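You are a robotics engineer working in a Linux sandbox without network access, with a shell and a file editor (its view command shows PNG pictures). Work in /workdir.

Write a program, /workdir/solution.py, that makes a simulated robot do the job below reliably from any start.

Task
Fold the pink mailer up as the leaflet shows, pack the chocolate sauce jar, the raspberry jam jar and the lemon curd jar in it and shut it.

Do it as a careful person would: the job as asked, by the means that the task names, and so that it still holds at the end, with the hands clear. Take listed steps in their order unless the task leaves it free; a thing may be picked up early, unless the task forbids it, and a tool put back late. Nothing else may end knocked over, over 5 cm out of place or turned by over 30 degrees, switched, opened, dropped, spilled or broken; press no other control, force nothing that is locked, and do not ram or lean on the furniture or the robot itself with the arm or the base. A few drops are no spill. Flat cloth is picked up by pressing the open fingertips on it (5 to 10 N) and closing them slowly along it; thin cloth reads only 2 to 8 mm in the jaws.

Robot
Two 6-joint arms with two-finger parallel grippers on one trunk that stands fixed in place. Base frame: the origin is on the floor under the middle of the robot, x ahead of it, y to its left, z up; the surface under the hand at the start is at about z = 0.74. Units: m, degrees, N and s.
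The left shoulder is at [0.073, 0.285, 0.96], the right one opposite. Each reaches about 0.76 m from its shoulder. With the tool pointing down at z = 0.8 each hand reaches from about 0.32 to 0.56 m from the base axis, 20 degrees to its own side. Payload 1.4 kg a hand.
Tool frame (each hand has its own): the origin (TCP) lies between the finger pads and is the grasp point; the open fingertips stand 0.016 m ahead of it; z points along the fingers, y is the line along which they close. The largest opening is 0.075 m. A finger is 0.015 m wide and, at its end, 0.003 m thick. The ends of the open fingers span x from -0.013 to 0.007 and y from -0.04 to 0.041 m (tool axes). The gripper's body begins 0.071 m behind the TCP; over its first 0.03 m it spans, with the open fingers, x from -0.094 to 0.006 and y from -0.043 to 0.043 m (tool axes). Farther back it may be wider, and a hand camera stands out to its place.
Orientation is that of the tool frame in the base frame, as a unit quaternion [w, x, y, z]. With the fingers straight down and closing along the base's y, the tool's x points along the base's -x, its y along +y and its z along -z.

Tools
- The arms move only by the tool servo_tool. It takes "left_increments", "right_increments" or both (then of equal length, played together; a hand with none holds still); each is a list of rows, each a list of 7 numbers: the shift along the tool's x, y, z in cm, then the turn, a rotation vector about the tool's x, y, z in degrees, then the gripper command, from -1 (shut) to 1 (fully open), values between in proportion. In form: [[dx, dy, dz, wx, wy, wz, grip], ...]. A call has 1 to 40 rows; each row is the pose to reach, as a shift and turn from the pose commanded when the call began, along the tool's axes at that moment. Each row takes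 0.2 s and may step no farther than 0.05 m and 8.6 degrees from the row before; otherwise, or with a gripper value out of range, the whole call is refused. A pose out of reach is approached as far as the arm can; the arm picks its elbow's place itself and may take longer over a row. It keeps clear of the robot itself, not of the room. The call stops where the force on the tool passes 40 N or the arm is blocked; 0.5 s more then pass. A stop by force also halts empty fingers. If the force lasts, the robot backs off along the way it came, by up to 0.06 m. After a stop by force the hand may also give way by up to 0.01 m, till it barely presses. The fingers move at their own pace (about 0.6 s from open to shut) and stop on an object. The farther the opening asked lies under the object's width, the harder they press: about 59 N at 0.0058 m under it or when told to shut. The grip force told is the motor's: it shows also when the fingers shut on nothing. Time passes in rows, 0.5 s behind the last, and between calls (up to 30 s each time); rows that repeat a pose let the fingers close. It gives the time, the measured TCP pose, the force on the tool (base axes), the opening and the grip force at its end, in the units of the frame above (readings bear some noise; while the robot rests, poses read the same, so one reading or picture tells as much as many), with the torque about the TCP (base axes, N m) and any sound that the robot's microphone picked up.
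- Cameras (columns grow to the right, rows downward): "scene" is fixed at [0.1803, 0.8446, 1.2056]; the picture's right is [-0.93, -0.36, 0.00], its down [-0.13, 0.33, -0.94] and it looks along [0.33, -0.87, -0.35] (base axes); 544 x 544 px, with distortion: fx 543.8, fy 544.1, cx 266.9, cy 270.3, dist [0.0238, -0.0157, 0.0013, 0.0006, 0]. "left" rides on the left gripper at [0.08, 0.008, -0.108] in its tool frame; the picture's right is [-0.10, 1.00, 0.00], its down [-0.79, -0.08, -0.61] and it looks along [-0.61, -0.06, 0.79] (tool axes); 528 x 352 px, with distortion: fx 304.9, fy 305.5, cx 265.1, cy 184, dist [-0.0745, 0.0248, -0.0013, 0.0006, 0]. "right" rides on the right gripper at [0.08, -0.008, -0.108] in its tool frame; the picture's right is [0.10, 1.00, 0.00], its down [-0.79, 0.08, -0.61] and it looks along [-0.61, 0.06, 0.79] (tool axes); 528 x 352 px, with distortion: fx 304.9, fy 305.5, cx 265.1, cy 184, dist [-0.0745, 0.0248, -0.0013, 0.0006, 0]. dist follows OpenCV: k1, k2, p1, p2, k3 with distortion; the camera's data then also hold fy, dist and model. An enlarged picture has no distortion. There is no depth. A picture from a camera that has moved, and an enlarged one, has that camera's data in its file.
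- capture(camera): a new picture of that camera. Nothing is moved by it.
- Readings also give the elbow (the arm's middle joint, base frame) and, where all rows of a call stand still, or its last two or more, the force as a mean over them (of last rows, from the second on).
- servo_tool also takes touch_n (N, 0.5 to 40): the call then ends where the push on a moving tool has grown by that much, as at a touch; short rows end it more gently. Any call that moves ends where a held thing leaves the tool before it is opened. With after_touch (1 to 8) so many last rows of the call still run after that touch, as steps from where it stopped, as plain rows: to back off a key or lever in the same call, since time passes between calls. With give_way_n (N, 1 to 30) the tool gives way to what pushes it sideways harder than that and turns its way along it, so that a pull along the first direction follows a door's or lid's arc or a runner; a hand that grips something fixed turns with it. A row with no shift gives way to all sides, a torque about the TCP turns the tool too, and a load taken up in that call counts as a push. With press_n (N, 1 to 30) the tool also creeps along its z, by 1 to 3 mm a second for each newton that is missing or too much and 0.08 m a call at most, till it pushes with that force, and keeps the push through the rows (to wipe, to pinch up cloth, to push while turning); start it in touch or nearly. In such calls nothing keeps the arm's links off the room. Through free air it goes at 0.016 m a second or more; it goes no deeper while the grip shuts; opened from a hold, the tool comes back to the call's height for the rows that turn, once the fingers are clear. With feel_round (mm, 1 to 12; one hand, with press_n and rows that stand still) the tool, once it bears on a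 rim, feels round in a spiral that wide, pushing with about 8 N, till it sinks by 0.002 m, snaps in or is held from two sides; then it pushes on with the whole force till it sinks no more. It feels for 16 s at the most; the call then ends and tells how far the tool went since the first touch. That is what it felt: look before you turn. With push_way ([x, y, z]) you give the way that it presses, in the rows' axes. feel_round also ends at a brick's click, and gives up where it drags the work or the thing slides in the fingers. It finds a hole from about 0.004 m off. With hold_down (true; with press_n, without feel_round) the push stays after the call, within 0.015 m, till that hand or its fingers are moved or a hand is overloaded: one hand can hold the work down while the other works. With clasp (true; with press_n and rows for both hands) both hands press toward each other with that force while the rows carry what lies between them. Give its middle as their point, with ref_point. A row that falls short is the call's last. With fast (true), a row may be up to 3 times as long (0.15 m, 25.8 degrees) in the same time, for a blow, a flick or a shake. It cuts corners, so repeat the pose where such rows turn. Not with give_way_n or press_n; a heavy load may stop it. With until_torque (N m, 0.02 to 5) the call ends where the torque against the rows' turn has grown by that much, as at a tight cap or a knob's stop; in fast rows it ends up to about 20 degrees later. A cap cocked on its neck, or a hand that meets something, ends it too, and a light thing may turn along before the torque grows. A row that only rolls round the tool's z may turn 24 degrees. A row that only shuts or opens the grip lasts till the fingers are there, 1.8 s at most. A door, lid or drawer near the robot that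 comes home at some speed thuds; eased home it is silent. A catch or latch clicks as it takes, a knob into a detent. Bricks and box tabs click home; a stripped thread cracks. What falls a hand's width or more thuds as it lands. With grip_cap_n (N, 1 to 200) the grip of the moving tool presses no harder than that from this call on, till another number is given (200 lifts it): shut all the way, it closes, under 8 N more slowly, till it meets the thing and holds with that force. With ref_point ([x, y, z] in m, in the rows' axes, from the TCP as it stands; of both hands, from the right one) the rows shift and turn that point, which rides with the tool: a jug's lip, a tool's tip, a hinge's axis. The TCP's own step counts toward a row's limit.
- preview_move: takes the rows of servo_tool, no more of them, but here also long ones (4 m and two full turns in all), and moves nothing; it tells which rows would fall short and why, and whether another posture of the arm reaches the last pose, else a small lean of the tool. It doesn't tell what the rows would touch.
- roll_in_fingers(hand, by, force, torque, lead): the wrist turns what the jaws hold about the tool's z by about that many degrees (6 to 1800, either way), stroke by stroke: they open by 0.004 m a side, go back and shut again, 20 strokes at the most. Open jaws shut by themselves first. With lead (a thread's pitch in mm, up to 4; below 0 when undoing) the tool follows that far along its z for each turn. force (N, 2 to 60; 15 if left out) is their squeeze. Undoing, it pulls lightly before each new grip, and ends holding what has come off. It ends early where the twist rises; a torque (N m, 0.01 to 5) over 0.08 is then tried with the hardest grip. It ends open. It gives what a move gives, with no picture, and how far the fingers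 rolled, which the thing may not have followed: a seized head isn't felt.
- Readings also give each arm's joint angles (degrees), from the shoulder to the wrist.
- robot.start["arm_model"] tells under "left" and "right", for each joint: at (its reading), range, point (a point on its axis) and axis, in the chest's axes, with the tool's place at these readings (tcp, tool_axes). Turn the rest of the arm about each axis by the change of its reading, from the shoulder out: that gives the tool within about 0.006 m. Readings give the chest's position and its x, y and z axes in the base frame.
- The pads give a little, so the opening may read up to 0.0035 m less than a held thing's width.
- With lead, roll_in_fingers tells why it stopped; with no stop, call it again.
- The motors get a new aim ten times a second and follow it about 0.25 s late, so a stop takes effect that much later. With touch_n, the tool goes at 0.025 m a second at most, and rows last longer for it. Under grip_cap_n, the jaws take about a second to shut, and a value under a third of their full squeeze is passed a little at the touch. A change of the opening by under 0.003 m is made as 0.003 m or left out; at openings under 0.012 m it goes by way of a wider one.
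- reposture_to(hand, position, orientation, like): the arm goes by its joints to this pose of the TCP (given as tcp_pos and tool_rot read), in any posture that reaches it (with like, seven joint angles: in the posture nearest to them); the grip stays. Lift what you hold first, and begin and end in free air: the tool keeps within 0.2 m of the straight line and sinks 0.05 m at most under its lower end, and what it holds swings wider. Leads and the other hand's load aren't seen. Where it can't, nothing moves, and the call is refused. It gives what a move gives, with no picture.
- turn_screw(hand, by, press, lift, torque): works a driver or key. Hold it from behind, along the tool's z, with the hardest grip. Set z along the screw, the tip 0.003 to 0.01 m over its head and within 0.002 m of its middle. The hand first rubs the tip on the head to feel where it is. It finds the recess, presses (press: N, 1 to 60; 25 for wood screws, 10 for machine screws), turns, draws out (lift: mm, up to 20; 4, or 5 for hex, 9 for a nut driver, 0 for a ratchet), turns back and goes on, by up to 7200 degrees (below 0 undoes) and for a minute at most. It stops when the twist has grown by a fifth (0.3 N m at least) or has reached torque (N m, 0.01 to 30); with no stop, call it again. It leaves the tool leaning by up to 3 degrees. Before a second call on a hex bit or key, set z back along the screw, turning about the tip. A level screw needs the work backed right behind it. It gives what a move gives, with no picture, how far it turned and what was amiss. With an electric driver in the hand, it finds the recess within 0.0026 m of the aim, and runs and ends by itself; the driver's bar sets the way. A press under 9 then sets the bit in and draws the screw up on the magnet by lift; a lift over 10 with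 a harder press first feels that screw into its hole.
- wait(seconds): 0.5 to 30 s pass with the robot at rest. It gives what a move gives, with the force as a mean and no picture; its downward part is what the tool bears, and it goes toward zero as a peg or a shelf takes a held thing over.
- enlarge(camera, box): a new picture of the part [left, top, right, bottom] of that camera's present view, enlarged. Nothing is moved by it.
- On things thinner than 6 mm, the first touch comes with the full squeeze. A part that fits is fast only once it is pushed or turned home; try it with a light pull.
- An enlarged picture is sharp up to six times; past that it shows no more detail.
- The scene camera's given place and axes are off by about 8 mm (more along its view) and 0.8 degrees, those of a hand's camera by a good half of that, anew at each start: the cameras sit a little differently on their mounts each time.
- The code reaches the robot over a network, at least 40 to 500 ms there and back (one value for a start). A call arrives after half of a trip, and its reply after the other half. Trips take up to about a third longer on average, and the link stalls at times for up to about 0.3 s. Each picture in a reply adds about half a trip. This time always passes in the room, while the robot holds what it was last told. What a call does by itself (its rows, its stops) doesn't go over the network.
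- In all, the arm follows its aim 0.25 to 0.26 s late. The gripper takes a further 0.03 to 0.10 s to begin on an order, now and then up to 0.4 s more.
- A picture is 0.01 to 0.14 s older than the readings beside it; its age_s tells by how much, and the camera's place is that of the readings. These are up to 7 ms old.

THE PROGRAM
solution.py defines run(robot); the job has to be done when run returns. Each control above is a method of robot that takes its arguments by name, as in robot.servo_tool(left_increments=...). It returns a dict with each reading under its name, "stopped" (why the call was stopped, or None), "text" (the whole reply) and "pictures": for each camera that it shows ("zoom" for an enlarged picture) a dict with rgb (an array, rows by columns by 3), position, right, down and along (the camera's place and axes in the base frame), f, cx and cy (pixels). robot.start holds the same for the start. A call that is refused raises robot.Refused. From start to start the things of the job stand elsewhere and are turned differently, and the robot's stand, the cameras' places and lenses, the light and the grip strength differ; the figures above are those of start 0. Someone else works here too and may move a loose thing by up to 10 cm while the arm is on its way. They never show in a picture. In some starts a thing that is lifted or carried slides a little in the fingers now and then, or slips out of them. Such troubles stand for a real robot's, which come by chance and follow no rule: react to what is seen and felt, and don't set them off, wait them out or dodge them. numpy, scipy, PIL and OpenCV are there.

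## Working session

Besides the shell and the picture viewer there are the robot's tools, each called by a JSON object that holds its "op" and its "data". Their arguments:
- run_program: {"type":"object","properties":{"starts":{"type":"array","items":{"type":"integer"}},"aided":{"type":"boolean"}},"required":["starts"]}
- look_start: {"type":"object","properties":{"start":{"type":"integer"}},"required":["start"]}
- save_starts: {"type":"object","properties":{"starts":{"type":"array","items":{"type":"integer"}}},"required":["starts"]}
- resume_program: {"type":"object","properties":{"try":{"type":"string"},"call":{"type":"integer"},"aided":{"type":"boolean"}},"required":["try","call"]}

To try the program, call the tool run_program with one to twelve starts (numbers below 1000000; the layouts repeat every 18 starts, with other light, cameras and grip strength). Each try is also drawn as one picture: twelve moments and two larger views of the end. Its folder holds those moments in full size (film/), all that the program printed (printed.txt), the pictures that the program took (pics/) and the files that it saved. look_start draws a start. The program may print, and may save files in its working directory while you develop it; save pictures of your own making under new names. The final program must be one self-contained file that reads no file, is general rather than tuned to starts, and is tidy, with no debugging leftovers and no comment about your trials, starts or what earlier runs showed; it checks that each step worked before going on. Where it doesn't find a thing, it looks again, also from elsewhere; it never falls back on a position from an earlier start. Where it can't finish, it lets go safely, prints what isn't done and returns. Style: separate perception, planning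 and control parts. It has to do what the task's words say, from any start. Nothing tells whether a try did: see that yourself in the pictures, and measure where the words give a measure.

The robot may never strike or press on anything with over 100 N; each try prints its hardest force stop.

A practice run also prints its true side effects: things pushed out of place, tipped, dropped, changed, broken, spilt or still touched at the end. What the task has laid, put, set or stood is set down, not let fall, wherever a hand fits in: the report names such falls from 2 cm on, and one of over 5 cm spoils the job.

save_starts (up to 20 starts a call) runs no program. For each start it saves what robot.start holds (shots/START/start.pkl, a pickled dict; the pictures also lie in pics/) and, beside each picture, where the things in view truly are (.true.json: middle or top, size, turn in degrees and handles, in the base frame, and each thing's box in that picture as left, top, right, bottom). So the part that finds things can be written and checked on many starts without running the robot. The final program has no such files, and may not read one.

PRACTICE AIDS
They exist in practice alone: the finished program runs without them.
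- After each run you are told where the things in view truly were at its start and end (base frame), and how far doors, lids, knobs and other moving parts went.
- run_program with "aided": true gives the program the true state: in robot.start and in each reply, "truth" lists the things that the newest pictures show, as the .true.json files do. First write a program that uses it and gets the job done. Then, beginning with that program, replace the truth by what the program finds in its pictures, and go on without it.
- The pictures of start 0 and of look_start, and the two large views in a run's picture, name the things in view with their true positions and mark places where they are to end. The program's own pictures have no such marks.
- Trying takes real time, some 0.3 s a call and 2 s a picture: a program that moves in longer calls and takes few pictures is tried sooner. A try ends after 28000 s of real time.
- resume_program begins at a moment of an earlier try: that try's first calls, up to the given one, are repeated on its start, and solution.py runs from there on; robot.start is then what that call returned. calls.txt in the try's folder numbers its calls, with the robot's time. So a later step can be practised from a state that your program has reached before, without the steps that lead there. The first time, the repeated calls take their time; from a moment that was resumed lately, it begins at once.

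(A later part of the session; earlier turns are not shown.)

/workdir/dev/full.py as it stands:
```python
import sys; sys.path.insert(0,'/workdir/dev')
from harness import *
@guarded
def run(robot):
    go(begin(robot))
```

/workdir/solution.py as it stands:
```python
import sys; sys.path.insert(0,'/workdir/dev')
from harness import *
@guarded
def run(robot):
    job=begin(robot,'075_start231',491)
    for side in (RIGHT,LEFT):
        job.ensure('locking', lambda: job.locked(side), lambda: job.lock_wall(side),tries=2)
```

{"op": "resume_program", "data": {"try": "075_start231", "call": 491, "aided": true}}

```text
start 231: the program ran to its end; ended at 964 s after 106 calls; force stops 0; side effects: none; picture: runs/088_start231/film.png
truly, at the start (base frame, m): pink mailer middle [0.298, -0.132, 0.741], turned -78.0 degrees; chocolate sauce jar middle [0.478, -0.273, 0.759], turned -43.0 degrees; pink mailer inside top [0.302, -0.131, 0.743], turned -78.0 degrees; raspberry jam jar middle [0.485, 0.124, 0.759], turned -174.0 degrees; lemon curd jar middle [0.496, -0.522, 0.759], turned 85.0 degrees; pink mailer left outer wall middle [0.269, 0.0, 0.741], turned to -0.0 degrees (shut 90.0, open 0.0); pink mailer left wall top middle [0.261, 0.034, 0.741], turned to 0.0 degrees (shut 90.0, open 0.0); pink mailer right inner wall middle [0.342, -0.331, 0.741], turned to 0.0 degrees (shut 90.0, open 0.0); pink mailer left back ear middle [0.356, 0.009, 0.741], turned to 0.0 degrees (shut 90.0, open 0.0); pink mailer left inner wall middle [0.254, 0.067, 0.741], turned to 0.0 degrees (shut 90.0, open 0.0); pink mailer right wall top middle [0.334, -0.298, 0.741], turned to 0.0 degrees (shut 90.0, open 0.0); pink mailer front wall middle [0.212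, -0.151, 0.741], turned to 0.0 degrees (shut 90.0, open 0.0); pink mailer back wall middle [0.384, -0.113, 0.741], turned to -0.0 degrees (shut 90.0, open 0.0); pink mailer right outer wall middle [0.327, -0.264, 0.741], turned to -0.0 degrees (shut 90.0, open 0.0); pink mailer right front ear middle [0.24, -0.273, 0.741], turned to -0.0 degrees (shut 90.0, open 0.0); pink mailer left lid wing middle [0.444, 0.018, 0.741], turned to 0.0 degrees (shut 90.0, open 0.0)
truly, at the end (base frame, m): pink mailer middle [0.361, 0.055, 0.741], turned -90.0 degrees; chocolate sauce jar middle [0.454, -0.332, 0.759], turned 19.0 degrees; pink mailer inside top [0.365, 0.055, 0.743], turned -90.0 degrees; raspberry jam jar middle [0.443, 0.385, 0.759], turned -174.0 degrees; lemon curd jar middle [0.496, -0.522, 0.759], turned 85.0 degrees; pink mailer left lid wing middle [0.418, 0.171, 0.86], turned to 0.6 degrees (shut 90.0, open 0.0); pink mailer right lid wing middle [0.419, -0.06, 0.86], turned to 0.1 degrees (shut 90.0, open 0.0); pink mailer left wall top middle [0.361, 0.156, 0.804], turned to 91.2 degrees (shut 90.0, open 0.0); pink mailer right wall top middle [0.361, -0.045, 0.805], turned to 90.3 degrees (shut 90.0, open 0.0); pink mailer left outer wall middle [0.361, 0.159, 0.773], turned to 89.6 degrees (shut 90.0, open 0.0); pink mailer left inner wall middle [0.361, 0.152, 0.773], turned to 88.1 degrees (shut 90.0, open 0.0); pink mailer left back ear middle [0.392, 0.155, 0.772], turned to 89.5 degrees (shut 90.0, open 0.0); pink mailer left front ear middle [0.329, 0.155, 0.772], turned to 89.5 degrees (shut 90.0, open 0.0); pink mailer right outer wall middle [0.361, -0.048, 0.773], turned to 89.6 degrees (shut 90.0, open 0.0); pink mailer right inner wall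 middle [0.361, -0.041, 0.773], turned to 89.1 degrees (shut 90.0, open 0.0); pink mailer right back ear middle [0.392, -0.045, 0.772], turned to 89.5 degrees (shut 90.0, open 0.0)
truly, parts that move: pink mailer left outer wall turns from 90 (shut) to 0 (open) degrees: -0 at the start, -0 to 90.4 on the way, 89.6 at the end; pink mailer left wall top turns from 90 (shut) to 0 (open) degrees: 0 at the start, -1.7 to 99.2 on the way, 91.2 at the end; pink mailer right inner wall turns from 90 (shut) to 0 (open) degrees: 0 at the start, 0 to 106.4 on the way, 89.1 at the end; pink mailer left back ear turns from 90 (shut) to 0 (open) degrees: 0 at the start, 0 to 98.6 on the way, 89.5 at the end; pink mailer left inner wall turns from 90 (shut) to 0 (open) degrees: 0 at the start, -1.6 to 107.3 on the way, 88.1 at the end; pink mailer right wall top turns from 90 (shut) to 0 (open) degrees: 0 at the start, 0 to 98.3 on the way, 90.3 at the end; pink mailer front wall turns from 90 (shut) to 0 (open) degrees: 0 at the start, 0 to 91.7 on the way, 89.1 at the end; pink mailer back wall turns from 90 (shut) to 0 (open) degrees: -0 at the start, -0 to 89.3 on the way, 89.3 at the end
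```

```bash
cd /workdir; grep -vE "sweep|roll " runs/088*/log.txt | cut -c1-170; cp dev/full.py solution.py
```

```text
-- locking 1
   glance 0.75 0.99 1746 [ 1.7  0.9 -0.1]
#500 ears l [-99   5  54] miss [-1 -3 -2] w22.6/0 F [ 1  1 14] (362 46 -91) low:31 front:92 back:86 row:44
#509 ears l [-101    5   54] miss [ 1 -3 -2] w22.4/0 F [-1  1 14] (361 46 -91) low:31 front:89 back:88 row:44
#531 tilted r [-89  34  24] miss [-9  5 -1] w29.6/1 F [ 2 -1  0] (363 46 -90) low:31 riw:56 lbe:95 rwt:98 front:89 back:88 row:89
#534 narrow r [-94  40  27] miss [-4 -1 -4] w9.2/7 F [ 0 -1  2] (365 51 -89) low:32 riw:106 lbe:96 rwt:74 front:90 back:88 row:90 lfe:97
#535  > heard: click, click
#535 palm r [-90  42  16] miss [-8 -3 -1] w9.6/4 F [ 1  1 14] (365 51 -89) low:32 riw:97 lbe:96 rwt:83 front:90 back:88 row:90 lfe:97
#536 home r [-92  41  15] miss [-6 -2 -2] w12.4/0 F [ 2  1 13] (365 51 -89) low:32 riw:90 lbe:96 rwt:90 front:90 back:88 row:90 lfe:98
   survey 0.80 0.98
== CK 549 locking t=885.6 (359 41 -86) low:34 riw:89 rwt:90 front:90 back:88 row:90
   error [-0.7 -1.7 -0.6] rfe+6 rbe+4
-- locking 1
   glance 0.72 0.98 1145 [-0.9  1.9  0.2]
#554 pinched front wall r [-60 -53  38] miss [-1 -2 -2] w2.4/55 F [0 0 1] (362 41 -86) low:34 riw:89 rwt:90 front:91 back:88 row:90
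#578 tilted l [-91  34  23] miss [-7  5  0] w28.8/0 F [ 1 -1  1] (370 40 -88 tilt2) lwt:98 liw:58
#581 narrow l [-99  39  25] miss [ 1  0 -2] w9.2/7 F [-1 -1  2] (371 39 -88) lwt:74 liw:106
#582  > heard: click, click
#582 palm l [-97  44  16] miss [-1 -5 -1] w9.6/4 F [ 0  1 14] (371 39 -88) lwt:81 liw:99
#583 home l [-97  42  14] miss [-1 -3 -1] w12.4/0 F [ 1  1 13] (371 39 -88) 
   survey 0.80 0.98
== CK 597 locking t=963.3 (365 51 -91) 
   error [-0.1 -0.9 -0.4] lbe+4 rfe+7 rbe+4
```

{"op": "run_program", "data": {"starts": [239,240,241,243], "aided": true}}

```text
start 239: the program ran to its end; ended at 2164 s after 1263 calls; force stops 2, the hardest at 40 N; side effects: none; picture: runs/089_start239/film.png
truly, at the start (base frame, m): pink mailer middle [0.34, -0.016, 0.741], turned -63.0 degrees; chocolate sauce jar middle [0.579, -0.252, 0.759], turned 13.0 degrees; pink mailer inside top [0.343, -0.014, 0.743], turned -63.0 degrees; raspberry jam jar middle [0.323, 0.317, 0.759], turned -99.0 degrees; lemon curd jar middle [0.363, -0.368, 0.759], turned -80.0 degrees; pink mailer right front ear middle [0.318, -0.167, 0.741], turned to -0.0 degrees (shut 90.0, open 0.0); pink mailer right wall top middle [0.416, -0.168, 0.741], turned to 0.0 degrees (shut 90.0, open 0.0); pink mailer right inner wall middle [0.431, -0.198, 0.741], turned to 0.0 degrees (shut 90.0, open 0.0); pink mailer right outer wall middle [0.4, -0.136, 0.741], turned to -0.0 degrees (shut 90.0, open 0.0); pink mailer left outer wall middle [0.279, 0.105, 0.741], turned to -0.0 degrees (shut 90.0, open 0.0); pink mailer left front ear middle [0.206, 0.057, 0.741], turned to -0.0 degrees (shut 90.0, open 0.0); pink mailer left wall top middle [0.263, 0.136, 0.741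], turned to 0.0 degrees (shut 90.0, open 0.0); pink mailer front wall middle [0.261, -0.055, 0.741], turned to 0.0 degrees (shut 90.0, open 0.0); pink mailer left inner wall middle [0.248, 0.166, 0.741], turned to 0.0 degrees (shut 90.0, open 0.0); pink mailer right back ear middle [0.473, -0.088, 0.741], turned to 0.0 degrees (shut 90.0, open 0.0); pink mailer left back ear middle [0.361, 0.135, 0.741], turned to 0.0 degrees (shut 90.0, open 0.0)
truly, at the end (base frame, m): pink mailer left wall top middle [0.368, 0.145, 0.805], turned to 89.2 degrees (shut 90.0, open 0.0); pink mailer left outer wall middle [0.368, 0.148, 0.773], turned to 89.6 degrees (shut 90.0, open 0.0); pink mailer left lid wing middle [0.368, 0.133, 0.779], turned to 99.5 degrees (shut 90.0, open 0.0); pink mailer left inner wall middle [0.368, 0.141, 0.774], turned to 90.1 degrees (shut 90.0, open 0.0); pink mailer right wall top middle [0.36, -0.055, 0.805], turned to 80.9 degrees (shut 90.0, open 0.0); pink mailer lid middle [0.364, 0.045, 0.802], turned to 91.2 degrees (shut 90.0, open 0.0); pink mailer right outer wall middle [0.359, -0.058, 0.773], turned to 89.6 degrees (shut 90.0, open 0.0); pink mailer right inner wall middle [0.36, -0.051, 0.775], turned to 98.3 degrees (shut 90.0, open 0.0); pink mailer right lid wing middle [0.361, -0.043, 0.779], turned to 99.3 degrees (shut 90.0, open 0.0); pink mailer front wall middle [0.307, 0.047, 0.773], turned to 89.2 degrees (shut 90.0, open 0.0); pink mailer tuck flap middle [0.31, 0.047, 0.772], turned to 88.4 degrees (shut 90.0, open 0.0); pink mailer back wall middle [0.42, 0.043, 0.773], turned to 91.2 degrees (shut 90.0, open 0.0); mailer leaflet middle [0.716, 0.264, 0.873], turned -81.0 degrees
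truly, parts that move: pink mailer right front ear turns from 90 (shut) to 0 (open) degrees: -0 at the start, -8.8 to 170.7 on the way, 89.5 at the end; pink mailer right wall top turns from 90 (shut) to 0 (open) degrees: 0 at the start, -0.8 to 83.1 on the way, 80.9 at the end; pink mailer right inner wall turns from 90 (shut) to 0 (open) degrees: 0 at the start, -0.7 to 123.8 on the way, 98.3 at the end; pink mailer right outer wall turns from 90 (shut) to 0 (open) degrees: -0 at the start, -0.1 to 90.5 on the way, 89.6 at the end; pink mailer left outer wall turns from 90 (shut) to 0 (open) degrees: -0 at the start, -1.5 to 90.5 on the way, 89.6 at the end; pink mailer left front ear turns from 90 (shut) to 0 (open) degrees: -0 at the start, -8.8 to 170.7 on the way, 89.5 at the end; pink mailer left wall top turns from 90 (shut) to 0 (open) degrees: 0 at the start, -2 to 99.1 on the way, 89.2 at the end; pink mailer front wall turns from 90 (shut) to 0 (open) degrees: 0 at the start, 0 to 142.4 on the way, 89.2 at the end
lifting the front wall: stopped in row 8 (right hand): the force on the tool passed its limit at 40 N (the readings are from after the stop); the commanded pose is now the measured one
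locking the right inner wall: stopped in row 24 (right hand): the force on the tool passed its limit at 40 N (the readings are from after the stop); the commanded pose is now the measured one
locking the right inner wall: the tabs did not click

start 240: the program ran to its end; ended at 1550 s after 895 calls; force stops 1, the hardest at 40 N; side effects: none; picture: runs/089_start240/film.png
truly, at the start (base frame, m): pink mailer middle [0.304, -0.095, 0.741], turned -72.0 degrees; chocolate sauce jar middle [0.478, -0.391, 0.759], turned -12.0 degrees; pink mailer inside top [0.308, -0.093, 0.743], turned -72.0 degrees; raspberry jam jar middle [0.448, 0.233, 0.759], turned -64.0 degrees; lemon curd jar middle [0.565, -0.253, 0.759], turned 125.0 degrees; pink mailer right inner wall middle [0.366, -0.289, 0.741], turned to 0.0 degrees (shut 90.0, open 0.0); pink mailer right wall top middle [0.355, -0.256, 0.741], turned to 0.0 degrees (shut 90.0, open 0.0); pink mailer right outer wall middle [0.345, -0.223, 0.741], turned to -0.0 degrees (shut 90.0, open 0.0); pink mailer right front ear middle [0.259, -0.24, 0.741], turned to -0.0 degrees (shut 90.0, open 0.0); pink mailer right back ear middle [0.424, -0.187, 0.741], turned to 0.0 degrees (shut 90.0, open 0.0); pink mailer left outer wall middle [0.263, 0.034, 0.741], turned to -0.0 degrees (shut 90.0, open 0.0); pink mailer left wall top middle [0.252, 0.067, 0.741], turned to 0.0 degrees (shut 90.0, open 0.0); pink mailer left inner wall middle [0.242, 0.1, 0.741], turned to 0.0 degrees (shut 90.0, open 0.0); pink mailer left front ear middle [0.183, -0.002, 0.741], turned to -0.0 degrees (shut 90.0, open 0.0); pink mailer left back ear middle [0.348, 0.051, 0.741], turned to 0.0 degrees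 (shut 90.0, open 0.0); pink mailer front wall middle [0.22, -0.121, 0.741], turned to 0.0 degrees (shut 90.0, open 0.0)
truly, at the end (base frame, m): pink mailer middle [0.348, 0.079, 0.741], turned -88.0 degrees; chocolate sauce jar middle [0.478, -0.391, 0.759], turned -12.0 degrees; pink mailer inside top [0.352, 0.079, 0.743], turned -88.0 degrees; raspberry jam jar middle [0.429, 0.402, 0.759], turned -64.0 degrees; lemon curd jar middle [0.475, -0.304, 0.759], turned 125.0 degrees; pink mailer left lid wing middle [0.401, 0.196, 0.86], turned to -0.3 degrees (shut 90.0, open 0.0); pink mailer right lid wing middle [0.409, -0.034, 0.86], turned to -0.9 degrees (shut 90.0, open 0.0); pink mailer left wall top middle [0.344, 0.179, 0.804], turned to 90.4 degrees (shut 90.0, open 0.0); pink mailer right wall top middle [0.351, -0.021, 0.805], turned to 84.2 degrees (shut 90.0, open 0.0); pink mailer left outer wall middle [0.344, 0.183, 0.773], turned to 89.6 degrees (shut 90.0, open 0.0); pink mailer left inner wall middle [0.344, 0.175, 0.773], turned to 88.9 degrees (shut 90.0, open 0.0); pink mailer left back ear middle [0.375, 0.18, 0.772], turned to 89.5 degrees (shut 90.0, open 0.0); pink mailer right outer wall middle [0.351, -0.024, 0.773], turned to 89.6 degrees (shut 90.0, open 0.0); pink mailer left front ear middle [0.312, 0.178, 0.772], turned to 89.5 degrees (shut 90.0, open 0.0); pink mailer right inner wall middle [0.351, -0.017, 0.774], turned to 95.1 degrees (shut 90.0, open 0.0); pink mailer right back ear middle [0.383, -0.02, 0.772], turned to 89.5 degrees (shut 90.0, open 0.0)
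truly, parts that move: pink mailer right inner wall turns from 90 (shut) to 0 (open) degrees: 0 at the start, -0.9 to 109.6 on the way, 95.1 at the end; pink mailer right wall top turns from 90 (shut) to 0 (open) degrees: 0 at the start, -1.1 to 85 on the way, 84.2 at the end; pink mailer right outer wall turns from 90 (shut) to 0 (open) degrees: -0 at the start, -0 to 90.5 on the way, 89.6 at the end; pink mailer right front ear turns from 90 (shut) to 0 (open) degrees: -0 at the start, -8.9 to 171.9 on the way, 89.5 at the end; pink mailer right back ear turns from 90 (shut) to 0 (open) degrees: 0 at the start, -19.7 to 172 on the way, 89.5 at the end; pink mailer left outer wall turns from 90 (shut) to 0 (open) degrees: -0 at the start, -1.1 to 90.4 on the way, 89.6 at the end; pink mailer left wall top turns from 90 (shut) to 0 (open) degrees: 0 at the start, -1.8 to 98.5 on the way, 90.4 at the end; pink mailer left inner wall turns from 90 (shut) to 0 (open) degrees: 0 at the start, -1.5 to 111.3 on the way, 88.9 at the end
locking the left inner wall: stopped in row 1 (left hand): the force on the tool passed its limit at 40 N (the readings are from after the stop); the commanded pose is now the measured one
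locking the left inner wall: the tabs did not click
locking the left inner wall: the tabs did not click
locking the left inner wall: the tabs did not click

start 241: the program ran to its end; ended at 2194 s after 1305 calls; force stops 0; side effects: none; picture: runs/089_start241/film.png
truly, at the start (base frame, m): pink mailer middle [0.354, -0.07, 0.741], turned -98.0 degrees; chocolate sauce jar middle [0.476, -0.276, 0.759], turned 74.0 degrees; pink mailer inside top [0.358, -0.07, 0.743], turned -98.0 degrees; raspberry jam jar middle [0.366, 0.314, 0.759], turned -156.0 degrees; lemon curd jar middle [0.587, -0.261, 0.759], turned -57.0 degrees; pink mailer left front ear middle [0.286, 0.066, 0.741], turned to -0.0 degrees (shut 90.0, open 0.0); pink mailer left wall top middle [0.378, 0.099, 0.741], turned to 0.0 degrees (shut 90.0, open 0.0); pink mailer left outer wall middle [0.373, 0.064, 0.741], turned to -0.0 degrees (shut 90.0, open 0.0); pink mailer left inner wall middle [0.383, 0.133, 0.741], turned to 0.0 degrees (shut 90.0, open 0.0); pink mailer left back ear middle [0.458, 0.042, 0.741], turned to 0.0 degrees (shut 90.0, open 0.0); pink mailer front wall middle [0.268, -0.057, 0.741], turned to 0.0 degrees (shut 90.0, open 0.0); pink mailer back wall middle [0.442, -0.082, 0.741], turned to -0.0 degrees (shut 90.0, open 0.0); pink mailer left lid wing middle [0.544, 0.02, 0.741], turned to 0.0 degrees (shut 90.0, open 0.0); pink mailer right inner wall middle [0.326, -0.272, 0.741], turned to 0.0 degrees (shut 90.0, open 0.0); pink mailer lid middle [0.527, -0.094, 0.741], turned to -0.0 degrees (shut 90.0, open 0.0); pink mailer right front ear middle [0.251, -0.181, 0.741], turned to -0.0 degrees (shut 90.0, open 0.0)
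truly, at the end (base frame, m): pink mailer left wall top middle [0.363, 0.146, 0.804], turned to 90.4 degrees (shut 90.0, open 0.0); pink mailer left outer wall middle [0.363, 0.149, 0.773], turned to 89.6 degrees (shut 90.0, open 0.0); pink mailer left lid wing middle [0.363, 0.135, 0.779], turned to 96.7 degrees (shut 90.0, open 0.0); pink mailer left inner wall middle [0.362, 0.142, 0.773], turned to 88.9 degrees (shut 90.0, open 0.0); pink mailer right wall top middle [0.359, -0.055, 0.805], turned to 81.3 degrees (shut 90.0, open 0.0); pink mailer lid middle [0.361, 0.045, 0.802], turned to 91.2 degrees (shut 90.0, open 0.0); pink mailer right outer wall middle [0.358, -0.058, 0.773], turned to 89.6 degrees (shut 90.0, open 0.0); pink mailer right inner wall middle [0.359, -0.051, 0.775], turned to 98.0 degrees (shut 90.0, open 0.0); pink mailer right lid wing middle [0.36, -0.044, 0.779], turned to 97.6 degrees (shut 90.0, open 0.0); pink mailer front wall middle [0.304, 0.046, 0.773], turned to 89.2 degrees (shut 90.0, open 0.0); pink mailer tuck flap middle [0.307, 0.046, 0.772], turned to 88.4 degrees (shut 90.0, open 0.0); pink mailer back wall middle [0.416, 0.044, 0.773], turned to 91.2 degrees (shut 90.0, open 0.0); mailer leaflet middle [0.666, 0.261, 0.873], turned -85.0 degrees
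truly, parts that move: pink mailer left front ear turns from 90 (shut) to 0 (open) degrees: -0 at the start, -10.1 to 169.9 on the way, 89.5 at the end; pink mailer left wall top turns from 90 (shut) to 0 (open) degrees: 0 at the start, -1.9 to 99.2 on the way, 90.4 at the end; pink mailer left outer wall turns from 90 (shut) to 0 (open) degrees: -0 at the start, -0.2 to 90.4 on the way, 89.6 at the end; pink mailer left inner wall turns from 90 (shut) to 0 (open) degrees: 0 at the start, -1.5 to 108 on the way, 88.9 at the end; pink mailer left back ear turns from 90 (shut) to 0 (open) degrees: 0 at the start, -19.3 to 172 on the way, 89.5 at the end; pink mailer front wall turns from 90 (shut) to 0 (open) degrees: 0 at the start, 0 to 142.9 on the way, 89.2 at the end; pink mailer back wall turns from 90 (shut) to 0 (open) degrees: -0 at the start, -0.3 to 145.4 on the way, 91.2 at the end; pink mailer left lid wing turns from 90 (shut) to 0 (open) degrees: 0 at the start, 0 to 172 on the way, 96.7 at the end
making room: the raspberry jam jar seems to have been moved
locking the right inner wall: the tabs did not click
locking the right inner wall: the tabs did not click
shutting the lid: the mailer seems to have been moved

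start 243: the program ran to its end; ended at 1607 s after 865 calls; force stops 0; side effects: none; picture: runs/089_start243/film.png
truly, at the start (base frame, m): pink mailer middle [0.32, 0.003, 0.741], turned -96.0 degrees; chocolate sauce jar middle [0.465, -0.246, 0.759], turned 82.0 degrees; pink mailer inside top [0.324, 0.003, 0.743], turned -96.0 degrees; raspberry jam jar middle [0.472, 0.331, 0.759], turned -133.0 degrees; lemon curd jar middle [0.571, -0.195, 0.759], turned -107.0 degrees; pink mailer left outer wall middle [0.333, 0.137, 0.741], turned to -0.0 degrees (shut 90.0, open 0.0); pink mailer left wall top middle [0.337, 0.172, 0.741], turned to 0.0 degrees (shut 90.0, open 0.0); pink mailer left front ear middle [0.246, 0.136, 0.741], turned to -0.0 degrees (shut 90.0, open 0.0); pink mailer left inner wall middle [0.341, 0.206, 0.741], turned to 0.0 degrees (shut 90.0, open 0.0); pink mailer left back ear middle [0.419, 0.119, 0.741], turned to 0.0 degrees (shut 90.0, open 0.0); pink mailer front wall middle [0.232, 0.012, 0.741], turned to 0.0 degrees (shut 90.0, open 0.0); pink mailer back wall middle [0.407, -0.006, 0.741], turned to -0.0 degrees (shut 90.0, open 0.0); pink mailer left lid wing middle [0.505, 0.1, 0.741], turned to 0.0 degrees (shut 90.0, open 0.0); pink mailer lid middle [0.493, -0.015, 0.741], turned to -0.0 degrees (shut 90.0, open 0.0); pink mailer right inner wall middle [0.299, -0.2, 0.741], turned to 0.0 degrees (shut 90.0, open 0.0); pink mailer right front ear middle [0.221, -0.112, 0.741], turned to -0.0 degrees (shut 90.0, open 0.0)
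truly, at the end (base frame, m): pink mailer left wall top middle [0.368, 0.145, 0.804], turned to 90.7 degrees (shut 90.0, open 0.0); pink mailer left outer wall middle [0.368, 0.148, 0.773], turned to 89.6 degrees (shut 90.0, open 0.0); pink mailer left lid wing middle [0.368, 0.134, 0.779], turned to 97.9 degrees (shut 90.0, open 0.0); pink mailer left inner wall middle [0.368, 0.141, 0.773], turned to 88.7 degrees (shut 90.0, open 0.0); pink mailer right wall top middle [0.354, -0.055, 0.805], turned to 89.5 degrees (shut 90.0, open 0.0); pink mailer lid middle [0.361, 0.045, 0.802], turned to 91.2 degrees (shut 90.0, open 0.0); pink mailer right outer wall middle [0.354, -0.058, 0.773], turned to 89.6 degrees (shut 90.0, open 0.0); pink mailer right inner wall middle [0.354, -0.051, 0.774], turned to 89.8 degrees (shut 90.0, open 0.0); pink mailer front wall middle [0.304, 0.049, 0.773], turned to 89.2 degrees (shut 90.0, open 0.0); pink mailer right lid wing middle [0.356, -0.043, 0.779], turned to 98.4 degrees (shut 90.0, open 0.0); pink mailer tuck flap middle [0.307, 0.049, 0.772], turned to 88.4 degrees (shut 90.0, open 0.0); pink mailer back wall middle [0.417, 0.041, 0.773], turned to 91.2 degrees (shut 90.0, open 0.0); mailer leaflet middle [0.722, 0.382, 0.873], turned -87.0 degrees
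truly, parts that move: pink mailer left outer wall turns from 90 (shut) to 0 (open) degrees: -0 at the start, -0.9 to 90.5 on the way, 89.6 at the end; pink mailer left wall top turns from 90 (shut) to 0 (open) degrees: 0 at the start, -1.7 to 98.9 on the way, 90.7 at the end; pink mailer left front ear turns from 90 (shut) to 0 (open) degrees: -0 at the start, -8.6 to 171.4 on the way, 89.5 at the end; pink mailer left inner wall turns from 90 (shut) to 0 (open) degrees: 0 at the start, -1.5 to 106.6 on the way, 88.7 at the end; pink mailer left back ear turns from 90 (shut) to 0 (open) degrees: 0 at the start, -20.2 to 171.9 on the way, 89.5 at the end; pink mailer front wall turns from 90 (shut) to 0 (open) degrees: 0 at the start, 0 to 142.4 on the way, 89.2 at the end; pink mailer back wall turns from 90 (shut) to 0 (open) degrees: -0 at the start, -0.2 to 145.7 on the way, 91.2 at the end; pink mailer left lid wing turns from 90 (shut) to 0 (open) degrees: 0 at the start, 0 to 172 on the way, 97.9 at the end
```

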